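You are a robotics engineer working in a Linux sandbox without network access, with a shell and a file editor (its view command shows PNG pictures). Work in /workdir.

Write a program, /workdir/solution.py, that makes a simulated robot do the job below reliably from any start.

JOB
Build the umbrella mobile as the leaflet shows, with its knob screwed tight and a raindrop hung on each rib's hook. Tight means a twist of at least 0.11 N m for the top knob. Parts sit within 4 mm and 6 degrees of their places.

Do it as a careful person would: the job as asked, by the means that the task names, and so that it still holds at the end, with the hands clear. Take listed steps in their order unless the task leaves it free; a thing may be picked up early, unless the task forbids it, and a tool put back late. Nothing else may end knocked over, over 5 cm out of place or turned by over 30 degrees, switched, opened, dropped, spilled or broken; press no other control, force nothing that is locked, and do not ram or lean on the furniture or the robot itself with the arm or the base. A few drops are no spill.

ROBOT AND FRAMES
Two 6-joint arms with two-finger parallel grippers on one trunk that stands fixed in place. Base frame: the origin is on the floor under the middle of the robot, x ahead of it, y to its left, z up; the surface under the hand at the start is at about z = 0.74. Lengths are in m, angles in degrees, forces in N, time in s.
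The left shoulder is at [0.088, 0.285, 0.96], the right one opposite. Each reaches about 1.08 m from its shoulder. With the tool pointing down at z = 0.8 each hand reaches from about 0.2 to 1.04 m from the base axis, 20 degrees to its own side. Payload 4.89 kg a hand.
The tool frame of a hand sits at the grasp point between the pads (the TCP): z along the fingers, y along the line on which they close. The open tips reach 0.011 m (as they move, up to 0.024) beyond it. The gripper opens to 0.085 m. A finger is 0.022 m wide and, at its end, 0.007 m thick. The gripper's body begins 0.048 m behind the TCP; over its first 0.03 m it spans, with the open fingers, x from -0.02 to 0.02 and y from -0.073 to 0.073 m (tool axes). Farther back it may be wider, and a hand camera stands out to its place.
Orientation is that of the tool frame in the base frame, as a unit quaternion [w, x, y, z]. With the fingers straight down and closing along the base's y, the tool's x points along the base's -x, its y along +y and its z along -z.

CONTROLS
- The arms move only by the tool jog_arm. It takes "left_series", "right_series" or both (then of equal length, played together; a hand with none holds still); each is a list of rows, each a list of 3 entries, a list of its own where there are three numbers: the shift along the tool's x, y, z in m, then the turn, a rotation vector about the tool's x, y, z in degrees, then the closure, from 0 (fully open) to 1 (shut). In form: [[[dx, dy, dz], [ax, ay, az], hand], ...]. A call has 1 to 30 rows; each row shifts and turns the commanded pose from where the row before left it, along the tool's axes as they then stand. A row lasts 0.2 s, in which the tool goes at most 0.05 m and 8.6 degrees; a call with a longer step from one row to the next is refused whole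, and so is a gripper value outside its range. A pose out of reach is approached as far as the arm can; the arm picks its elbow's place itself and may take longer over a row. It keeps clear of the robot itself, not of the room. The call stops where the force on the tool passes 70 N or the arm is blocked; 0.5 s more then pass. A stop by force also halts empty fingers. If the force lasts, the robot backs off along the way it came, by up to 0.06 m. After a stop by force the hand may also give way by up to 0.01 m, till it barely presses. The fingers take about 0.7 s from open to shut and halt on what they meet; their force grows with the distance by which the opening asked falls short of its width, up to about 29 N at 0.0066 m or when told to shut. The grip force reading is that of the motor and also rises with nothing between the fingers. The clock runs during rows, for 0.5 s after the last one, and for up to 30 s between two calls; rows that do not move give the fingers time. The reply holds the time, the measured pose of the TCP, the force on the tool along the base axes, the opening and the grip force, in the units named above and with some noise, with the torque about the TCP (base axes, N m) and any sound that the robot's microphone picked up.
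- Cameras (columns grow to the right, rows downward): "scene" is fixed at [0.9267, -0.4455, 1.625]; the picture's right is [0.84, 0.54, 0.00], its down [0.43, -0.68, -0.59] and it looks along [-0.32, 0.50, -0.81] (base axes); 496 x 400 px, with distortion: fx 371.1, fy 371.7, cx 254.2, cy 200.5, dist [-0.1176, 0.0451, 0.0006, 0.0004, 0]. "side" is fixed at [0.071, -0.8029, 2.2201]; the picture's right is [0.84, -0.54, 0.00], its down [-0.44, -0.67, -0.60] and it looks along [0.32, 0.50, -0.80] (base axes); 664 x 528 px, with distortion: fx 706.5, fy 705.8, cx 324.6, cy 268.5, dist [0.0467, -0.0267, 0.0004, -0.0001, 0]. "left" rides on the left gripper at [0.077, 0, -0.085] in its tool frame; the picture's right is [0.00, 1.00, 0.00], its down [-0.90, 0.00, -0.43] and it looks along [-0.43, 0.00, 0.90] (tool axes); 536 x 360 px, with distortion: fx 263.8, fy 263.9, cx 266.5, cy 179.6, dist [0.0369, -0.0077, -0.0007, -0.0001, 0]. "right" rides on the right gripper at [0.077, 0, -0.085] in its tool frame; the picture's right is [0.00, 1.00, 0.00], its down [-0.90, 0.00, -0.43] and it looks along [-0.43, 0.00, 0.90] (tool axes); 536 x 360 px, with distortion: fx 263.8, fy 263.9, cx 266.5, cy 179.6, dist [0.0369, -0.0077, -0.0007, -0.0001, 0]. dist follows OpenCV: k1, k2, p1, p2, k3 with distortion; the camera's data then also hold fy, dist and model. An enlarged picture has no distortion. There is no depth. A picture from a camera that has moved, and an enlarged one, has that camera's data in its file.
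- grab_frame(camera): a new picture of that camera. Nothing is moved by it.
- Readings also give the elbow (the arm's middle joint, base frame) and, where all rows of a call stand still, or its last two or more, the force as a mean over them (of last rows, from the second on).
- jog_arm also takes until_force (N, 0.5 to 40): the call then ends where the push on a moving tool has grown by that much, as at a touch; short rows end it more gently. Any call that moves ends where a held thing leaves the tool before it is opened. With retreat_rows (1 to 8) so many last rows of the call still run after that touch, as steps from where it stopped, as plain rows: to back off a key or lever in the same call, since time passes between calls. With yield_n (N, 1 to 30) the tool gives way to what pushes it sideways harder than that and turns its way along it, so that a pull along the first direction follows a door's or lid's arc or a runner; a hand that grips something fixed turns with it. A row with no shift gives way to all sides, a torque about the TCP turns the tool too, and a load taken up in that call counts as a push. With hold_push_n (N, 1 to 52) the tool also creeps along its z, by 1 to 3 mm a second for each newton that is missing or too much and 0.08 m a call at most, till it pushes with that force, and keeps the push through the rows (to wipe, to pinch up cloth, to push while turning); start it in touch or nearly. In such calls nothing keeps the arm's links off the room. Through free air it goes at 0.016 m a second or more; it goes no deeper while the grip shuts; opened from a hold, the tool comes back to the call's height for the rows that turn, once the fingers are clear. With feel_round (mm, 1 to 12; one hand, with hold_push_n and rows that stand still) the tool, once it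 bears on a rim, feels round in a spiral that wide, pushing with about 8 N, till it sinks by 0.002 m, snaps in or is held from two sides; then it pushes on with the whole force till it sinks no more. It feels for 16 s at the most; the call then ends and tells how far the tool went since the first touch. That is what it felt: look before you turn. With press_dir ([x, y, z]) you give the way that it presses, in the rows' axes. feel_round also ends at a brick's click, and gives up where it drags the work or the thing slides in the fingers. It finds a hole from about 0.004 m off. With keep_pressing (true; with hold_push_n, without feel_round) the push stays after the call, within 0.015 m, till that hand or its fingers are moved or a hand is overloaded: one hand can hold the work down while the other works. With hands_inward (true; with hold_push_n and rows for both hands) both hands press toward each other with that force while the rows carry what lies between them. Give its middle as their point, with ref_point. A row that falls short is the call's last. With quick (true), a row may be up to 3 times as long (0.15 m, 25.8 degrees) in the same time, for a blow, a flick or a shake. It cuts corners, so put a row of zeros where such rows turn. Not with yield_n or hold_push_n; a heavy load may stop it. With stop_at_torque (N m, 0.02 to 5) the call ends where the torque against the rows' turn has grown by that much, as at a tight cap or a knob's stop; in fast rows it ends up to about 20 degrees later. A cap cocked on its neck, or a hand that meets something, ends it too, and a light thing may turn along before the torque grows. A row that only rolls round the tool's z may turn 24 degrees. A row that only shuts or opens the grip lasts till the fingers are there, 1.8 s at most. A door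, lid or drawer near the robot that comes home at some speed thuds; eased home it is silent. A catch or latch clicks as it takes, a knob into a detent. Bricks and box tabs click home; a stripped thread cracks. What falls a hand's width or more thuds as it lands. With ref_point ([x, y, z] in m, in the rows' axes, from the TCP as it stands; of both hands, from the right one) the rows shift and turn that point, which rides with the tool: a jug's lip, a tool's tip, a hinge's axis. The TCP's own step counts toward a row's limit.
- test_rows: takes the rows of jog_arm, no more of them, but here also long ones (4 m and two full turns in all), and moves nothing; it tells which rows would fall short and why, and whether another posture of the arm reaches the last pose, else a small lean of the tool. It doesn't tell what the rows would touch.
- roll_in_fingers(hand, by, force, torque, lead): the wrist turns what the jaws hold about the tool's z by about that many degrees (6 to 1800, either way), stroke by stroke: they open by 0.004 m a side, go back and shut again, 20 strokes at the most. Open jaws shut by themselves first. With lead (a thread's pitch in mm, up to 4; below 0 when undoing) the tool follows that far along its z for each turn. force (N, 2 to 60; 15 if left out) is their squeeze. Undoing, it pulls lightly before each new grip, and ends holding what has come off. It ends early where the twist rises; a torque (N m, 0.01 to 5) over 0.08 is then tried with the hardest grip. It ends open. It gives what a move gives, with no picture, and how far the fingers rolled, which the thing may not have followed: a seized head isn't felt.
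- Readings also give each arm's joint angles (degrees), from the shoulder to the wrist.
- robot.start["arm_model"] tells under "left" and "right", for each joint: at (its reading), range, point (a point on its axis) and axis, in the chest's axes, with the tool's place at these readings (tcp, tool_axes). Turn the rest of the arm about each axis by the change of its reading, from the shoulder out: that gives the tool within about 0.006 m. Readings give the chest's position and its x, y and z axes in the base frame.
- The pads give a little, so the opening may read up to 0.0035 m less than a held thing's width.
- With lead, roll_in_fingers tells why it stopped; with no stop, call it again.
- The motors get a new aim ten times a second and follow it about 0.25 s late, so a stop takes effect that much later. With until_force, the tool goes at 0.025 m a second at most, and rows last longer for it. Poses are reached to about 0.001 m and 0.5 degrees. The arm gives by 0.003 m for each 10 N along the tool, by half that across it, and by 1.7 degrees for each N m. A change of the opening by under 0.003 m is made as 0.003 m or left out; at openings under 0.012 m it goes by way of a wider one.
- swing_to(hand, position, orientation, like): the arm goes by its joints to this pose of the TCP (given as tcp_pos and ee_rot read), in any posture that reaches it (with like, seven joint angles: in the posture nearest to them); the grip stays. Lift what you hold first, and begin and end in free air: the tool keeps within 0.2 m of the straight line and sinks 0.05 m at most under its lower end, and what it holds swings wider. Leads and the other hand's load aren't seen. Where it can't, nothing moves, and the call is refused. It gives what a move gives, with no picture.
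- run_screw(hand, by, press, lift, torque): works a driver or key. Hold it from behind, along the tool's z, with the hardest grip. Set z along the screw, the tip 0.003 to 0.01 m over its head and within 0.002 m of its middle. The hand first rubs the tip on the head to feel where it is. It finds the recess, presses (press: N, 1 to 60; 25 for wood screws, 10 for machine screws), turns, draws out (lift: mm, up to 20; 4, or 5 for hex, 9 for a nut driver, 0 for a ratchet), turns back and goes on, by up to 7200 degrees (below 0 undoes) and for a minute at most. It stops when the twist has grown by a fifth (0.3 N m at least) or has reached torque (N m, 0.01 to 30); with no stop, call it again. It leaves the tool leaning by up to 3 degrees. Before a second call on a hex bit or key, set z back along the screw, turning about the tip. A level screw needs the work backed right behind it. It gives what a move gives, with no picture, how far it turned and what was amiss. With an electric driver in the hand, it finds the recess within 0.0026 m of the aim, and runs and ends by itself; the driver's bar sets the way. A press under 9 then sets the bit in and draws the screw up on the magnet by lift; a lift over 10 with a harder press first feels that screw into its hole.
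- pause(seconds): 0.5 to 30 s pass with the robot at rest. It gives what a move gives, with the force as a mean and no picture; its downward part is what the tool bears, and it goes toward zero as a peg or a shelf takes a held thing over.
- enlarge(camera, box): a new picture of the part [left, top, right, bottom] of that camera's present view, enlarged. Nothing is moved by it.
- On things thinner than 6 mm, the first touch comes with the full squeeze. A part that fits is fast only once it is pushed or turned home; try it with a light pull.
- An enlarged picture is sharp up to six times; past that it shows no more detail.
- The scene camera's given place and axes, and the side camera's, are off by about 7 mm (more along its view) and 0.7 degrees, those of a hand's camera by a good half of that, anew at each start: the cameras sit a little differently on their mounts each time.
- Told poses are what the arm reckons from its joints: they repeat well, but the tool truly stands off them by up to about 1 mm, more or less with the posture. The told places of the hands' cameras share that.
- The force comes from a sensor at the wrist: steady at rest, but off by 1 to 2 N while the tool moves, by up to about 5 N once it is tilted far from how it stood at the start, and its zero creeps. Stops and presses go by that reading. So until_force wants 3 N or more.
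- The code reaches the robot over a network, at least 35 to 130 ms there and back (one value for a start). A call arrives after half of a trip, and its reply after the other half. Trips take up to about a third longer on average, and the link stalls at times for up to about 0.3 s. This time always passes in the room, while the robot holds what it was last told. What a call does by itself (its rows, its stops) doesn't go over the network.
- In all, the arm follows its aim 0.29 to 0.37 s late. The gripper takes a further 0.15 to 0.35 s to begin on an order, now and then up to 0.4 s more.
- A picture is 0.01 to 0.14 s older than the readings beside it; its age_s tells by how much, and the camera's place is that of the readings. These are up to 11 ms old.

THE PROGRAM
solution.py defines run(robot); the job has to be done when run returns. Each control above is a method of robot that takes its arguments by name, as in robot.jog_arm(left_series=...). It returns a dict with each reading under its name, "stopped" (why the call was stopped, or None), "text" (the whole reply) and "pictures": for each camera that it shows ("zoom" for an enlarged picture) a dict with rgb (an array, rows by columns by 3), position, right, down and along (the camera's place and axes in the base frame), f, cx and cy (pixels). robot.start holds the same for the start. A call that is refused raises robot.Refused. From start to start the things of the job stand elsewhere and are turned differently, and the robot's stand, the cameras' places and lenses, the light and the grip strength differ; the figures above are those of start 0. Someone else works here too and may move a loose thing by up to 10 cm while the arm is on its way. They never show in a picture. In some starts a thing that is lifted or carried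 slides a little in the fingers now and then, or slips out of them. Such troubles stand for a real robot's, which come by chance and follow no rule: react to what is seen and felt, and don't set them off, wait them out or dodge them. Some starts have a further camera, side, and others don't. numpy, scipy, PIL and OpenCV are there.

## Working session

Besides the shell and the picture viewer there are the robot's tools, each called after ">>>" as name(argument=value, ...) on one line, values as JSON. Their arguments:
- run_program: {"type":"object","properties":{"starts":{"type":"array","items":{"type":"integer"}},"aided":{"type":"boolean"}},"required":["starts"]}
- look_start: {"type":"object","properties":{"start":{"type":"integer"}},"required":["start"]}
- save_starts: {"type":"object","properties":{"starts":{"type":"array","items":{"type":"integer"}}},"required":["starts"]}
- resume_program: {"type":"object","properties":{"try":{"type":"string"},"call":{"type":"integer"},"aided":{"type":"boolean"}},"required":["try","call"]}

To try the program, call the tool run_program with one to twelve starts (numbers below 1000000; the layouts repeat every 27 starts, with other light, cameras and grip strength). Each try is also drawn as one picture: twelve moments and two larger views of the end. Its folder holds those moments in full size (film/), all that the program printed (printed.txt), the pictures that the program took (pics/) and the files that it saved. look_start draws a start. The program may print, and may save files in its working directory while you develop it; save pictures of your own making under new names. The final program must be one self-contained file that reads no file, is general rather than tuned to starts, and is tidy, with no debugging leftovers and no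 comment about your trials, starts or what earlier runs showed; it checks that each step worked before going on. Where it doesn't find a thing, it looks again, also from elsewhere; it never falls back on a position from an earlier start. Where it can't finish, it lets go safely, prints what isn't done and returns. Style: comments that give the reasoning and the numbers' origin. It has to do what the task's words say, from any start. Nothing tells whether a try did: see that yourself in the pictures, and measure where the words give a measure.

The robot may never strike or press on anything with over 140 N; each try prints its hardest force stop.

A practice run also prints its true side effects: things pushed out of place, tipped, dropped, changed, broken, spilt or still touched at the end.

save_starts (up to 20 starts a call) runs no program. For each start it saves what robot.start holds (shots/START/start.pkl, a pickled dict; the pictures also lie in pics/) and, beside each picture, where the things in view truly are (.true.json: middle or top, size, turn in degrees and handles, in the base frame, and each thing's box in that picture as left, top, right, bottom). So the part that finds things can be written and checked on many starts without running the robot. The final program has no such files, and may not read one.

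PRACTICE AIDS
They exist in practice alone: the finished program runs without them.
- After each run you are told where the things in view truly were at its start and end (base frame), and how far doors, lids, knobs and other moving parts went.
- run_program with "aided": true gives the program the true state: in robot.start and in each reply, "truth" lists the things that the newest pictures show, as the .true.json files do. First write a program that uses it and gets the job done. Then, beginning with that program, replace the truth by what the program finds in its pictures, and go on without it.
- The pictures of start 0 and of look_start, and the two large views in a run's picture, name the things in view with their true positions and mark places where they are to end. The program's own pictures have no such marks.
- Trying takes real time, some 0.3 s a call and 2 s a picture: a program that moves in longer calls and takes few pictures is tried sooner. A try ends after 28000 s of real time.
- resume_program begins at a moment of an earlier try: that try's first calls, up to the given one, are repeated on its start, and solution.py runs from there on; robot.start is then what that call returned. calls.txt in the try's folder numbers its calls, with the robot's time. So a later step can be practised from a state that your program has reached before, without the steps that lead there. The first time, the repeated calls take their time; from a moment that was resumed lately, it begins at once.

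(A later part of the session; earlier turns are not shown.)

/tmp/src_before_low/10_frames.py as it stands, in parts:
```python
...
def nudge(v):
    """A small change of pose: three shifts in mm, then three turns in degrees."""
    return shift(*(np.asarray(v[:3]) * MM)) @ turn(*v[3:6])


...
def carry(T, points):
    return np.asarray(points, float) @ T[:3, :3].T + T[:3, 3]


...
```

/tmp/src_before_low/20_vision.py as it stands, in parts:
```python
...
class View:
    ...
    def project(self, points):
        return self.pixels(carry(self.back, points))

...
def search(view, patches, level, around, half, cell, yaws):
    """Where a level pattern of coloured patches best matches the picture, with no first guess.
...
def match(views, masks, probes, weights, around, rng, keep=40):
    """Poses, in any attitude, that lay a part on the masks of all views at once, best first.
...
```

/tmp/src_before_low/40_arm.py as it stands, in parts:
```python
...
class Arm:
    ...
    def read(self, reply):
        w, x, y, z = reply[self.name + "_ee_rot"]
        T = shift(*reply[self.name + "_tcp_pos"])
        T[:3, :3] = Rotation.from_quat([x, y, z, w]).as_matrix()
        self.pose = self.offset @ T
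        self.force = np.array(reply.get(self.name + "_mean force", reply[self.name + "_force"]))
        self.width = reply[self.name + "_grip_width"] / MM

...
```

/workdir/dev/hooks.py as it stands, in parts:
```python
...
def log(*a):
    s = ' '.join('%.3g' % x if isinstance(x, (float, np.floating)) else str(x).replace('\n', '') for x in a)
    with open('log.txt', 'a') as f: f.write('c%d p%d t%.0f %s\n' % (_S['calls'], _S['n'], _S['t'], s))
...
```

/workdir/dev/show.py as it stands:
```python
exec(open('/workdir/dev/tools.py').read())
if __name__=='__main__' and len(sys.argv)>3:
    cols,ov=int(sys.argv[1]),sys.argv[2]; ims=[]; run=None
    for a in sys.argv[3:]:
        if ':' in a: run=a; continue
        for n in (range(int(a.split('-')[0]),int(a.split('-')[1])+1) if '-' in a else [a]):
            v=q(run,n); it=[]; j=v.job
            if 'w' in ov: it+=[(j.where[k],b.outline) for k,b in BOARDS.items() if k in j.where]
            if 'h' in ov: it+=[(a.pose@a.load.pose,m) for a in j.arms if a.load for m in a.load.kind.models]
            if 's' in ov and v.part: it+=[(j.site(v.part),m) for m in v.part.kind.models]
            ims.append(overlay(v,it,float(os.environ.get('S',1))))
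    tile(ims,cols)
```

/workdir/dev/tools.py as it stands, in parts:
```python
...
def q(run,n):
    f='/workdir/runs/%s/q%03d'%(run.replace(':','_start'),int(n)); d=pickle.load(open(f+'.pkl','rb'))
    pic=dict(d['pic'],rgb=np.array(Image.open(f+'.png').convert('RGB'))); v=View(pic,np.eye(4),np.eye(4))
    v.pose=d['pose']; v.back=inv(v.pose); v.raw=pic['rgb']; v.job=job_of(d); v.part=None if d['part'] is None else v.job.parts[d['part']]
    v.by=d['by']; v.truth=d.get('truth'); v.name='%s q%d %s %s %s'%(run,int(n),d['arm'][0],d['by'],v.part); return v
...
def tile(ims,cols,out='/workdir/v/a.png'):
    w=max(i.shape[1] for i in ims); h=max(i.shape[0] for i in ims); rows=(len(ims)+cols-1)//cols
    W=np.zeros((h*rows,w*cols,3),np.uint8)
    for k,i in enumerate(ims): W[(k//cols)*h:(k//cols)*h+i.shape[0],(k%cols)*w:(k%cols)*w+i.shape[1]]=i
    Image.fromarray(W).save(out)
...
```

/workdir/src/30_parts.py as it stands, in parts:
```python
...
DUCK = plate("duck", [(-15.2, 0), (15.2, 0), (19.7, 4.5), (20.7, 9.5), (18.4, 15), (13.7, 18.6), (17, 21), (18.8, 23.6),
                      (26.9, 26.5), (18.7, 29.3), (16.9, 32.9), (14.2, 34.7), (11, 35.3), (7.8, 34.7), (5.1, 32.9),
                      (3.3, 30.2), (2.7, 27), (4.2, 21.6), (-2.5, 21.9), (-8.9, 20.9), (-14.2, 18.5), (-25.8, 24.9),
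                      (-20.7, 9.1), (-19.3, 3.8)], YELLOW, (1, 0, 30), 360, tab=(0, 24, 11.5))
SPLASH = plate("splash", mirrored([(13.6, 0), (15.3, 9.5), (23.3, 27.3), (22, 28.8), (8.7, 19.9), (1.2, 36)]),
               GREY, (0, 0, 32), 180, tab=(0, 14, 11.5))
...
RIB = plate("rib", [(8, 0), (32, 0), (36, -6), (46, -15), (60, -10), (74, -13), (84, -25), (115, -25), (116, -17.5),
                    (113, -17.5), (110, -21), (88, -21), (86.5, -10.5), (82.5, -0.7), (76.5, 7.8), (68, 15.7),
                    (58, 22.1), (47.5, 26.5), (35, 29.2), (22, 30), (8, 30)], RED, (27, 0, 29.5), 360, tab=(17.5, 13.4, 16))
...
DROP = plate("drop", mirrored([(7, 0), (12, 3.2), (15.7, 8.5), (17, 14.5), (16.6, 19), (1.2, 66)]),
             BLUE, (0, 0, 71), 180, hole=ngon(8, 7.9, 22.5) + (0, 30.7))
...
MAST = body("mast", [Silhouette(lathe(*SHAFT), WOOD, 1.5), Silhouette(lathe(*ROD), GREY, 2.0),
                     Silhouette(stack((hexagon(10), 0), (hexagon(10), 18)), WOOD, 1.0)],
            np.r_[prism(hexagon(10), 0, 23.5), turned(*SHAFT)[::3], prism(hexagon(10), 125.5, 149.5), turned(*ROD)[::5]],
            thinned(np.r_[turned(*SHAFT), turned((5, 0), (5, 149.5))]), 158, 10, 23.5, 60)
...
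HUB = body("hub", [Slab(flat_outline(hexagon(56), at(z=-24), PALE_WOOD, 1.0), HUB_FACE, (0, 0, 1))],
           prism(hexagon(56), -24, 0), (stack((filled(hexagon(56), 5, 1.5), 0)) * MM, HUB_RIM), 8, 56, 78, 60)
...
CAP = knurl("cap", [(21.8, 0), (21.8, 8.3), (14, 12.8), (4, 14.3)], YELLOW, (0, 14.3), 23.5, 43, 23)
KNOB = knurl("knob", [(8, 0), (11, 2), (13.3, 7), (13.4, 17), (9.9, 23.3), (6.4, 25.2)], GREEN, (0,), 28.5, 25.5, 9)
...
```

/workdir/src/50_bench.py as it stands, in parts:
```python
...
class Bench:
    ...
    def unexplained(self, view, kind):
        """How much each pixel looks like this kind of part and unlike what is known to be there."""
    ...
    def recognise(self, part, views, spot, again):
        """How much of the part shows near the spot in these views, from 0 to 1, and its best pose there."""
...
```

```bash
cd /workdir; cat > dev/shares.py <<'E'
import glob,re,collections,numpy as np,sys
c=collections.defaultdict(list)
for f in sorted(glob.glob('runs/019_*/log.txt')+glob.glob('runs/02*_*/log.txt')+glob.glob('runs/03*_*/log.txt')):
    for l in open(f):
        m=re.search(r'p(\d+) t\d+ inspect (\w+)( \d)? \[(.*?)\] \[(.*?)\]',l)
        if m: c[m.group(2)].append((max(map(float,m.group(5).split())),f[5:8]+':'+f[14:-8],m.group(1)))
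for k,v in c.items():
    v.sort(); print(k,len(v),np.percentile([x[0] for x in v],[10,25,50]).round(2),[x for x in v[:9] if x[0]<0.45])
E
python3 dev/shares.py
```

```text
duck 87 [0.55 0.61 0.67] []
splash 95 [0.39 0.48 0.53] [(0.16, '028:170', '39'), (0.23, '028:170', '36'), (0.24, '028:170', '38'), (0.25, '028:170', '30'), (0.25, '028:170', '32'), (0.25, '028:170', '34'), (0.27, '020:63', '106'), (0.36, '020:65', '85'), (0.38, '019:36', '62')]
mast 40 [0.68 0.78 0.81] []
hub 37 [0.58 0.6  0.69] [(0.32, '019:58', '156')]
rib 178 [0.74 0.77 0.82] []
cap 23 [0.46 0.53 0.59] [(0.42, '028:168', '107')]
knob 38 [0.32 0.38 0.43] [(0.26, '022:110', '102'), (0.26, '022:110', '143'), (0.31, '019:38', '75'), (0.31, '023:109', '89'), (0.32, '022:108', '141'), (0.32, '022:110', '61'), (0.34, '019:57', '77'), (0.34, '022:108', '100'), (0.37, '028:170', '609')]
drop 115 [0.57 0.62 0.65] []
```

```bash
cd /workdir; python3 dev/show.py 3 - 028:165 74-76 77-79 143-146 | tail -1; python3 - <<'E'
exec(open('/workdir/dev/tools.py').read())
ims=[q('028:165',n).raw[::-1,::-1] for n in (77,78,79,117,118,119,144,145,146)]
tile(ims,3)
E
```

```text
(no output)
```

View /workdir/v/a.png

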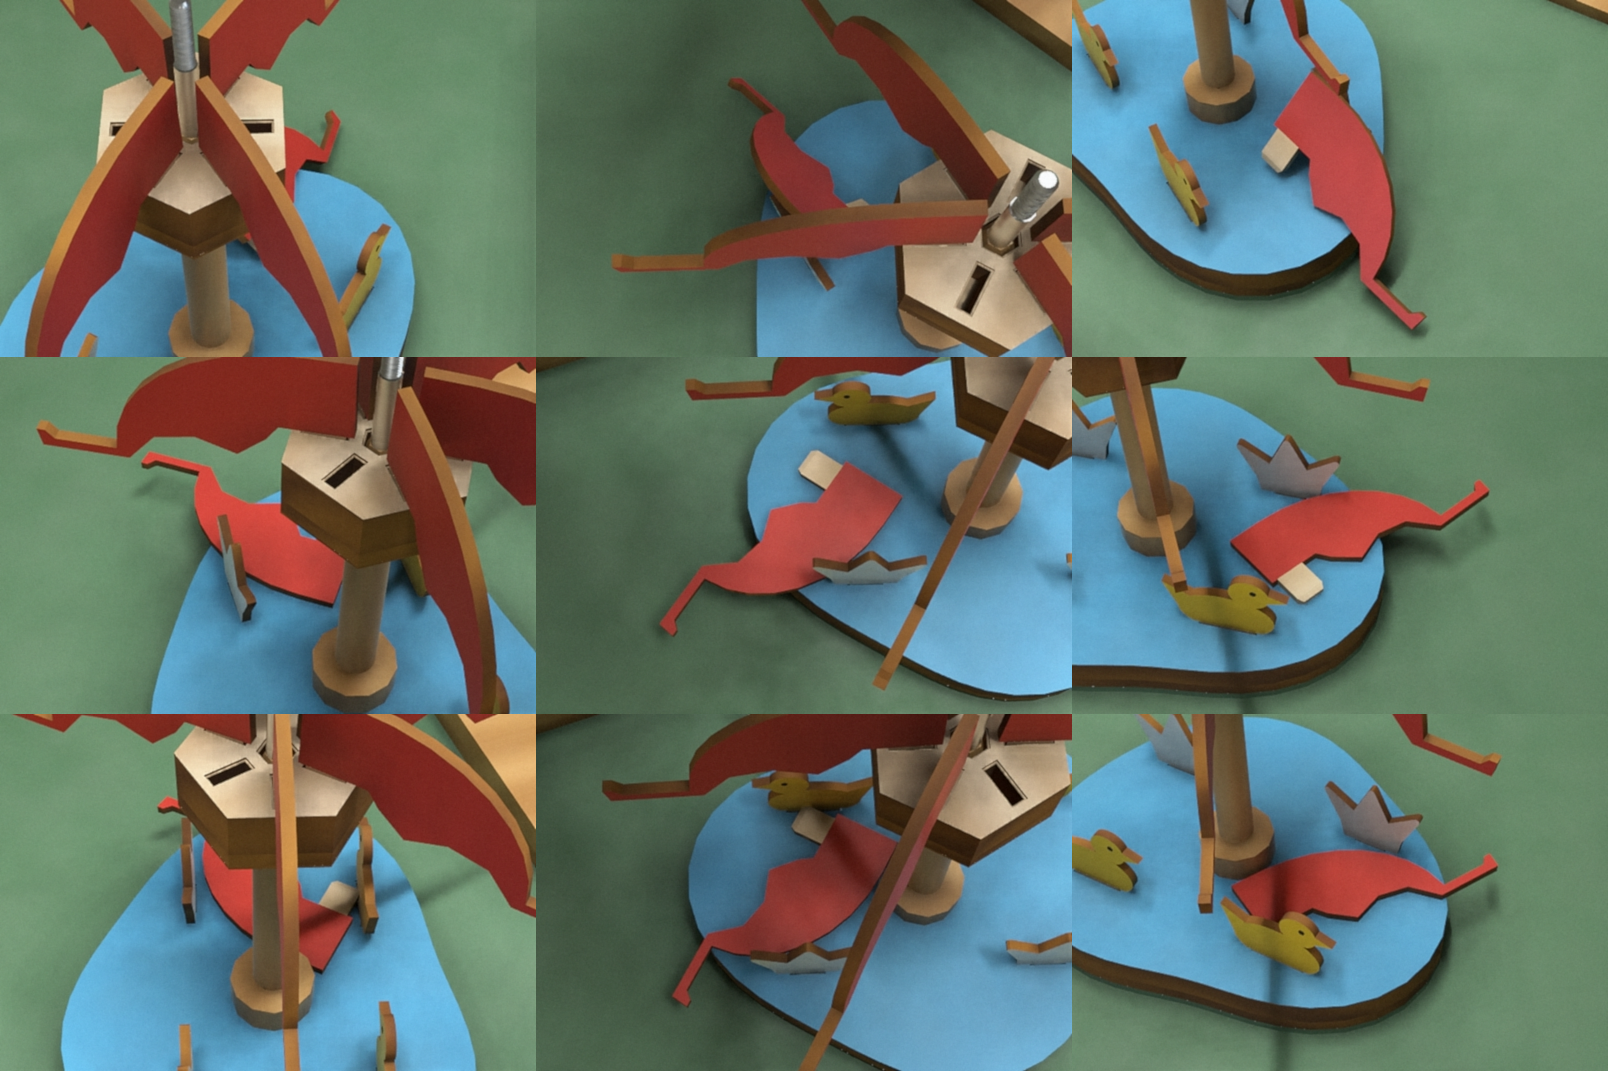

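```bash
cd /workdir; grep -E 'cap|put down' runs/028_start170/log.txt | grep -v -E 'guess|locate.*None|felt' | cut -c1-140 | awk '$5!="locate" || $9>0.17' | head -40; grep -E "locate (cap|splash 1)" runs/028_start170/log.txt | awk '$1=="c437"||$1=="c583"||$1=="c734"||($1>="c1170"&&$1<="c1200"&&length($1)==5)' | cut -c1-140
```

```text
c388 p39 t652 put down [826.65 130.   802.26] [0. 0. 0.] 0.167
c1154 p270 t2596 == checkpoint cap stored
c1160 p271 t2615 gripped cap 42.1 43 [-0.83  0.68  0.27]
c1165 p271 t2626 CHAOS cap [ 665.06   82.82 1074.27]
c1165 p271 t2626 TROUBLE the cap has been dropped on purpose
c1341 p346 t3108 TROUBLE the cap is not to be seen
c1341 p346 t3108 == checkpoint cap lost
c1516 p421 t3582 TROUBLE the cap is not to be seen
c1689 p496 t4040 TROUBLE the cap is not to be seen
c1704 p502 t4076 locate cap [0.67 0.08 0.77] 0.188 [ 580.95   92.37  754.22   69.03 -155.68   32.86]
c1710 p505 t4091 closer cap [0.58 0.09 0.75] 0.394 [ 581.48   90.72  752.5    81.77 -159.7    -1.12]
c1849 p565 t4460 locate cap [ 0.67 -0.52  0.77] 0.126 [ 624.62 -625.02  801.59  -58.16   73.77  -50.68]
c1869 p574 t4515 gather cap 160 3.66 43.5 [  3.11  11.6  -10.42  29.96 -39.04  70.71] False
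c1874 p574 t4533 gripped cap 43.5 43.5 [-0.94 -0.7  -0.5 ]
c1880 p576 t4549 inspect cap [-0.93 -0.1  -0.61 -4.34 -0.21 -3.13] [0.69 0.34]
c1880 p576 t4549 pass cap 30 1.16 43 [ -5.49   3.17  22.09 163.95 -43.93  36.35] 126 134
c1888 p576 t4574 gripped cap 42.1 43 [-0.74  2.03  1.7 ]
c1895 p578 t4590 inspect cap [-1.77 -0.52 -0.71  1.89  0.33 -0.14] [0.4 0.5]
c1904 p580 t4606 confirm cap left [0.95 0.99] [[0.61]] 1
c1954 p594 t4730 put down [ 813.11 -410.    763.  ] [ -1.01 -45.     0.42] 0.16
c437 p49 t760 locate splash 1 [0.84 0.14 0.77] 0.19 [ 979.62  121.05  748.3    36.52   48.61 -112.12]
c583 p112 t1160 locate splash 1 [0.84 0.14 0.77] 0.157 [966.3   58.02 745.88 -48.78  35.04 -95.69]
c734 p178 t1572 locate splash 1 [0.84 0.14 0.77] 0.442 [829.71 130.92 753.34  18.26 -67.6   27.17]
c1181 p277 t2672 locate cap [0.67 0.08 0.77] 0 None
c1187 p280 t2688 locate cap [0.47 0.08 0.77] 0 None
c1194 p283 t2705 locate cap [ 0.67 -0.12  0.77] 0 None
```

```bash
cd /workdir; python3 - <<'E'
exec(open('/workdir/dev/tools.py').read())
ims=[cv2.resize(q('028:170',n).raw[::-1,::-1],None,fx=.9,fy=.9) for n in (47,48,49,275,276,277,278,279,280,503,504,505)]
tile(ims,3)
E
cat dev/rec.py
```

```text
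# dev/rec.py [-v] RUN:START n [n ...]: re-run recognise on views n-2..n, draw the result
exec(open('/workdir/dev/tools.py').read())
def meet(views):
    A=0;b=0
    for v in views:
        d=unit(v.pose[:3,:3]@np.r_[(v.size/2-v.centre)/v.f,1]); M=np.eye(3)-np.outer(d,d); A=A+M; b=b+M@place(v.pose)
    return np.linalg.solve(A,b)
def rec(run,n):
    views=[q(run,k) for k in (n-2,n-1,n)]; v=views[-1]; close=v.f>900
    t=time.time(); merit,T=v.job.recognise(v.part,views,meet(views),close)
    return views,merit,T,time.time()-t
if __name__=='__main__' and len(sys.argv)>1:
    QUIET='-v' not in sys.argv; ims=[]
    for a in sys.argv[1:]:
        if a=='-v': continue
        if ':' in a: run=a; continue
        views,merit,T,t=rec(run,int(a)); part=views[-1].part
        print(run,a,part,'%.2f'%merit,None if T is None else as_nudge(T@shift(*part.kind.solid.mean(0))),'%.1fs'%t)
        ims+=[overlay(v,[] if T is None else [(T,m) for m in part.kind.models],float(os.environ.get('S',0.6))) for v in views]
    tile(ims,int(os.environ.get('C',6)))
```

View /workdir/v/a.png

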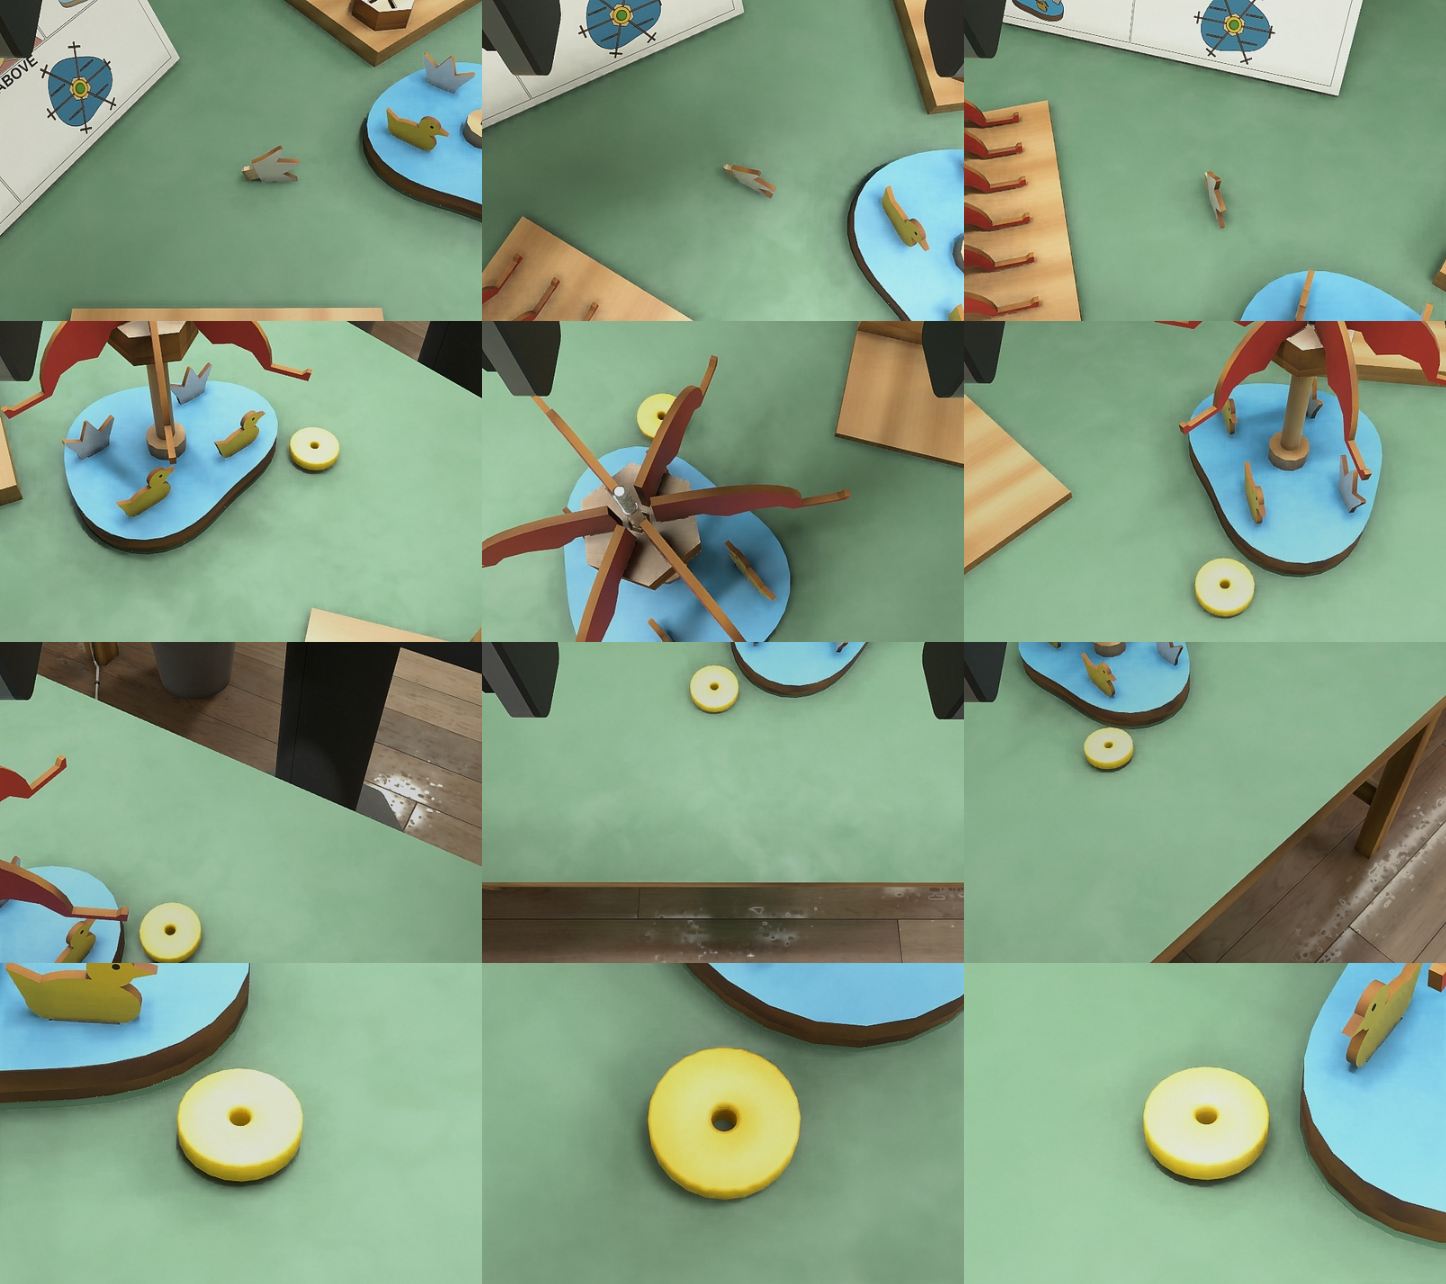

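```bash
cd /workdir; cat > dev/bench.py <<'E'
# dev/bench.py [regex]: re-runs recognise on all wide searches whose true answer became known later
exec(open('/workdir/dev/tools.py').read())
import re
from multiprocessing import Pool
def cases():
    out=[]
    for f in sorted(glob.glob('/workdir/runs/02[1-9]_*/log.txt')+glob.glob('/workdir/runs/03*_*/log.txt')):
        run=f.split('/')[-2].replace('_start',':'); pend={}; best={}
        for l in open(f):
            m=re.match(r'c\d+ p(\d+) t\d+ (locate|closer) ([a-z]+(?: \d)?) \[(.*?)\] (\S+) (None|\[.*\])',l)
            if m:
                part=m.group(3); spot=np.array(m.group(4).split(),float)
                if m.group(2)=='locate': pend.setdefault(part,[]).append((int(m.group(1)),spot,float(m.group(5))))
                elif m.group(6)!='None' and float(m.group(5))>max(0.35,best.get(part,(0,))[0]):
                    best[part]=float(m.group(5)),np.array(m.group(6)[1:-1].split(),float),int(m.group(1))
            m=re.match(r'c\d+ p(\d+) t\d+ (gather|drag) ([a-z]+(?: \d)?)?',l)
            if m:
                for part in list(best):
                    out+=[(run,n,part,spot,best[part][1],old,best[part][2]) for n,spot,old in pend.pop(part,[])]
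                best={}
    return out
KINDS={k.name:k for k in (DUCK,SPLASH,MAST,HUB,RIB,CAP,KNOB,DROP)}
def middle(part,x): return carry(nudge(x),KINDS[part.split()[0]].solid.mean(0))
def one(c):
    run,n,part,spot,x,old,_=c
    try: views=[q(run,k) for k in (n-2,n-1,n)]
    except Exception as e: return None
    job=views[-1].job; p=[a for a in job.parts if str(a)==part][0]
    merit,T=job.recognise(p,views,spot,False)
    return merit,(999 if T is None else np.linalg.norm(carry(T,p.kind.solid.mean(0))-middle(part,x))*1000)
if __name__=='__main__':
    QUIET=True; cv2.setNumThreads(1)
    C=[c for c in cases() if np.abs(middle(c[2],c[4])-c[3])[:2].max()<0.115 and re.search(sys.argv[1] if len(sys.argv)>1 else '',c[0]+' '+c[2])]
    R=Pool(2).map(one,C); good=0
    for c,r in zip(C,R):
        if r is None: continue
        ok=r[0]>0.18 and r[1]<25; good+=ok
        if not ok: print(c[0],c[1],c[2],'old %.2f new %.2f off %.0f'%(c[5],*r))
    print(good,'of',len(C),'mean merit',np.mean([r[0]*(r[1]<25) for r in R if r]).round(3))
E
export OMP_NUM_THREADS=1 OPENBLAS_NUM_THREADS=1; time python3 dev/bench.py
```

```text
021:84 132 cap old 0.00 new 0.00 off 999
021:86 126 rib 3 old 0.00 new 0.00 off 999
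023:109 165 drop 6 old 0.33 new 0.18 off 172
023:114 91 drop 1 old 0.00 new 0.00 off 999
023:114 199 drop 1 old 0.17 new 0.17 off 0
023:114 234 drop 2 old 0.00 new 0.00 off 999
023:114 324 drop 2 old 0.00 new 0.00 off 999
023:114 413 drop 4 old 0.34 new 0.21 off 205
025:135 83 splash 1 old 0.00 new 0.00 off 999
025:135 157 splash 1 old 0.15 new 0.00 off 999
025:135 217 splash 1 old 0.17 new 0.16 off 74
025:135 277 splash 1 old 0.21 new 0.00 off 999
028:163 79 rib 4 old 0.00 new 0.00 off 999
028:165 197 rib 5 old 0.00 new 0.00 off 999
028:168 83 rib 4 old 0.00 new 0.00 off 999
028:170 49 splash 1 old 0.19 new 0.18 off 157
028:170 112 splash 1 old 0.16 new 0.15 off 172
028:170 277 cap old 0.00 new 0.00 off 999
028:170 280 cap old 0.00 new 0.00 off 999
028:170 352 cap old 0.00 new 0.00 off 999
028:170 355 cap old 0.00 new 0.00 off 999
028:170 427 cap old 0.00 new 0.00 off 999
028:170 430 cap old 0.00 new 0.00 off 999
028:170 508 cap old 0.00 new 0.00 off 999
183 of 207 mean merit 0.643
real	2m43.826s
user	5m1.742s
sys	0m5.446s
```

```bash
cd /workdir; cat > dev/bshow.py <<'E'
# dev/bshow.py RUN:START n ... : views and masks of benchmark cases, true place ringed
import sys; _a=sys.argv[1:]; __name__='x'; exec(open('/workdir/dev/bench.py').read())
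C={(c[0],c[1]):c for c in cases()}; ims=[]
for a in _a:
    if ':' in a: run=a; continue
    c=C[run,int(a)]; views=[q(run,k) for k in (c[1]-2,c[1]-1,c[1])]; job=views[-1].job; kind=KINDS[c[2].split()[0]]
    row=[]
    for v in views:
        im=v.raw.copy(); m=np.uint8(np.clip(job.unexplained(v,kind),0,1)*255)[...,None].repeat(3,2); u=tuple(int(x) for x in v.project(middle(c[2],c[4])))
        for i in (im,m): cv2.circle(i,u,45,(255,0,255),1)
        row.append([cv2.resize(i[::-1,::-1],None,fx=.55,fy=.55,interpolation=cv2.INTER_AREA) for i in (im,m)])
    ims+=[r[0] for r in row]+[r[1] for r in row]
tile(ims,6)
E
python3 dev/bshow.py 021:84 132 021:86 126 023:114 91 199 234 028:168 83 028:170 49
```

```text
Traceback (most recent call last):
  File "/workdir/dev/bshow.py", line 5, in <module>
    if ':' in a: run=a; continue
       ^^^^^^^^
TypeError: argument of type 'numpy.float64' is not iterable
```

View /workdir/v/a.png

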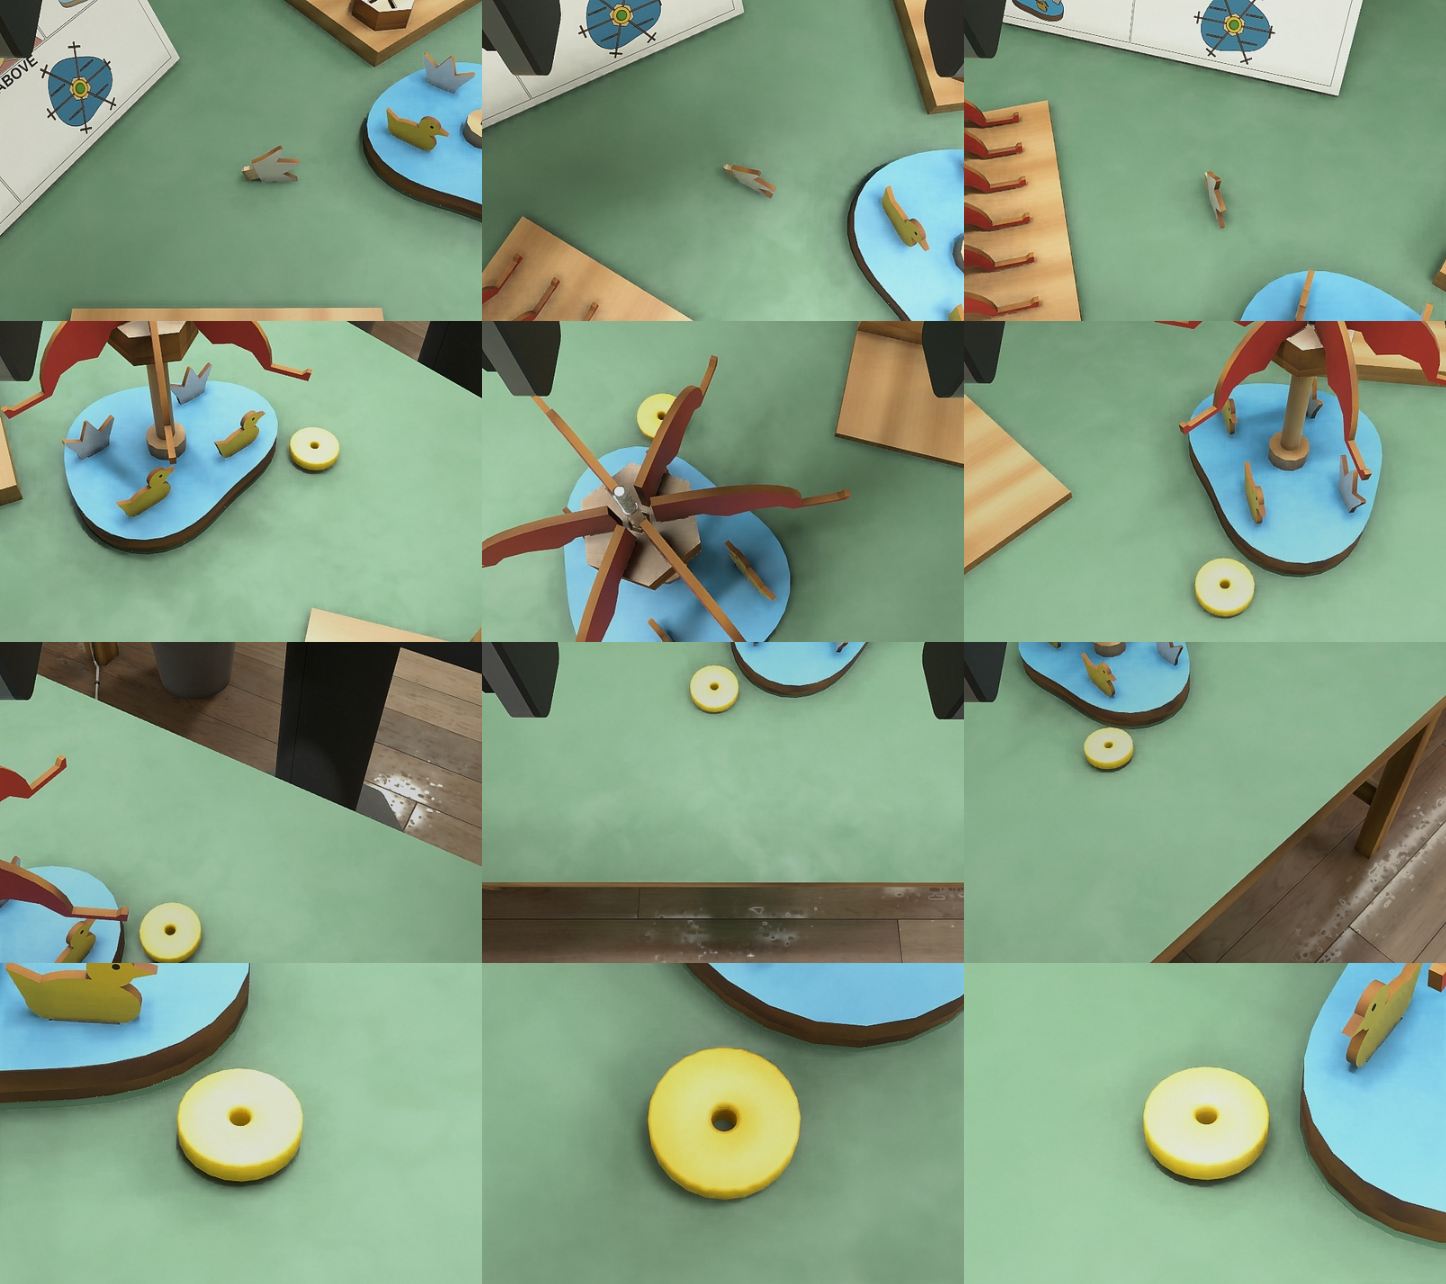

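```bash
cd /workdir; sed -i 's/_a=sys.argv/_args=sys.argv/; s/for a in _a:/for a in _args:/' dev/bshow.py; python3 dev/bshow.py 021:84 132 021:86 126 023:114 91 199 234 028:168 83 028:170 49 && echo ok
```

```text
ok
```

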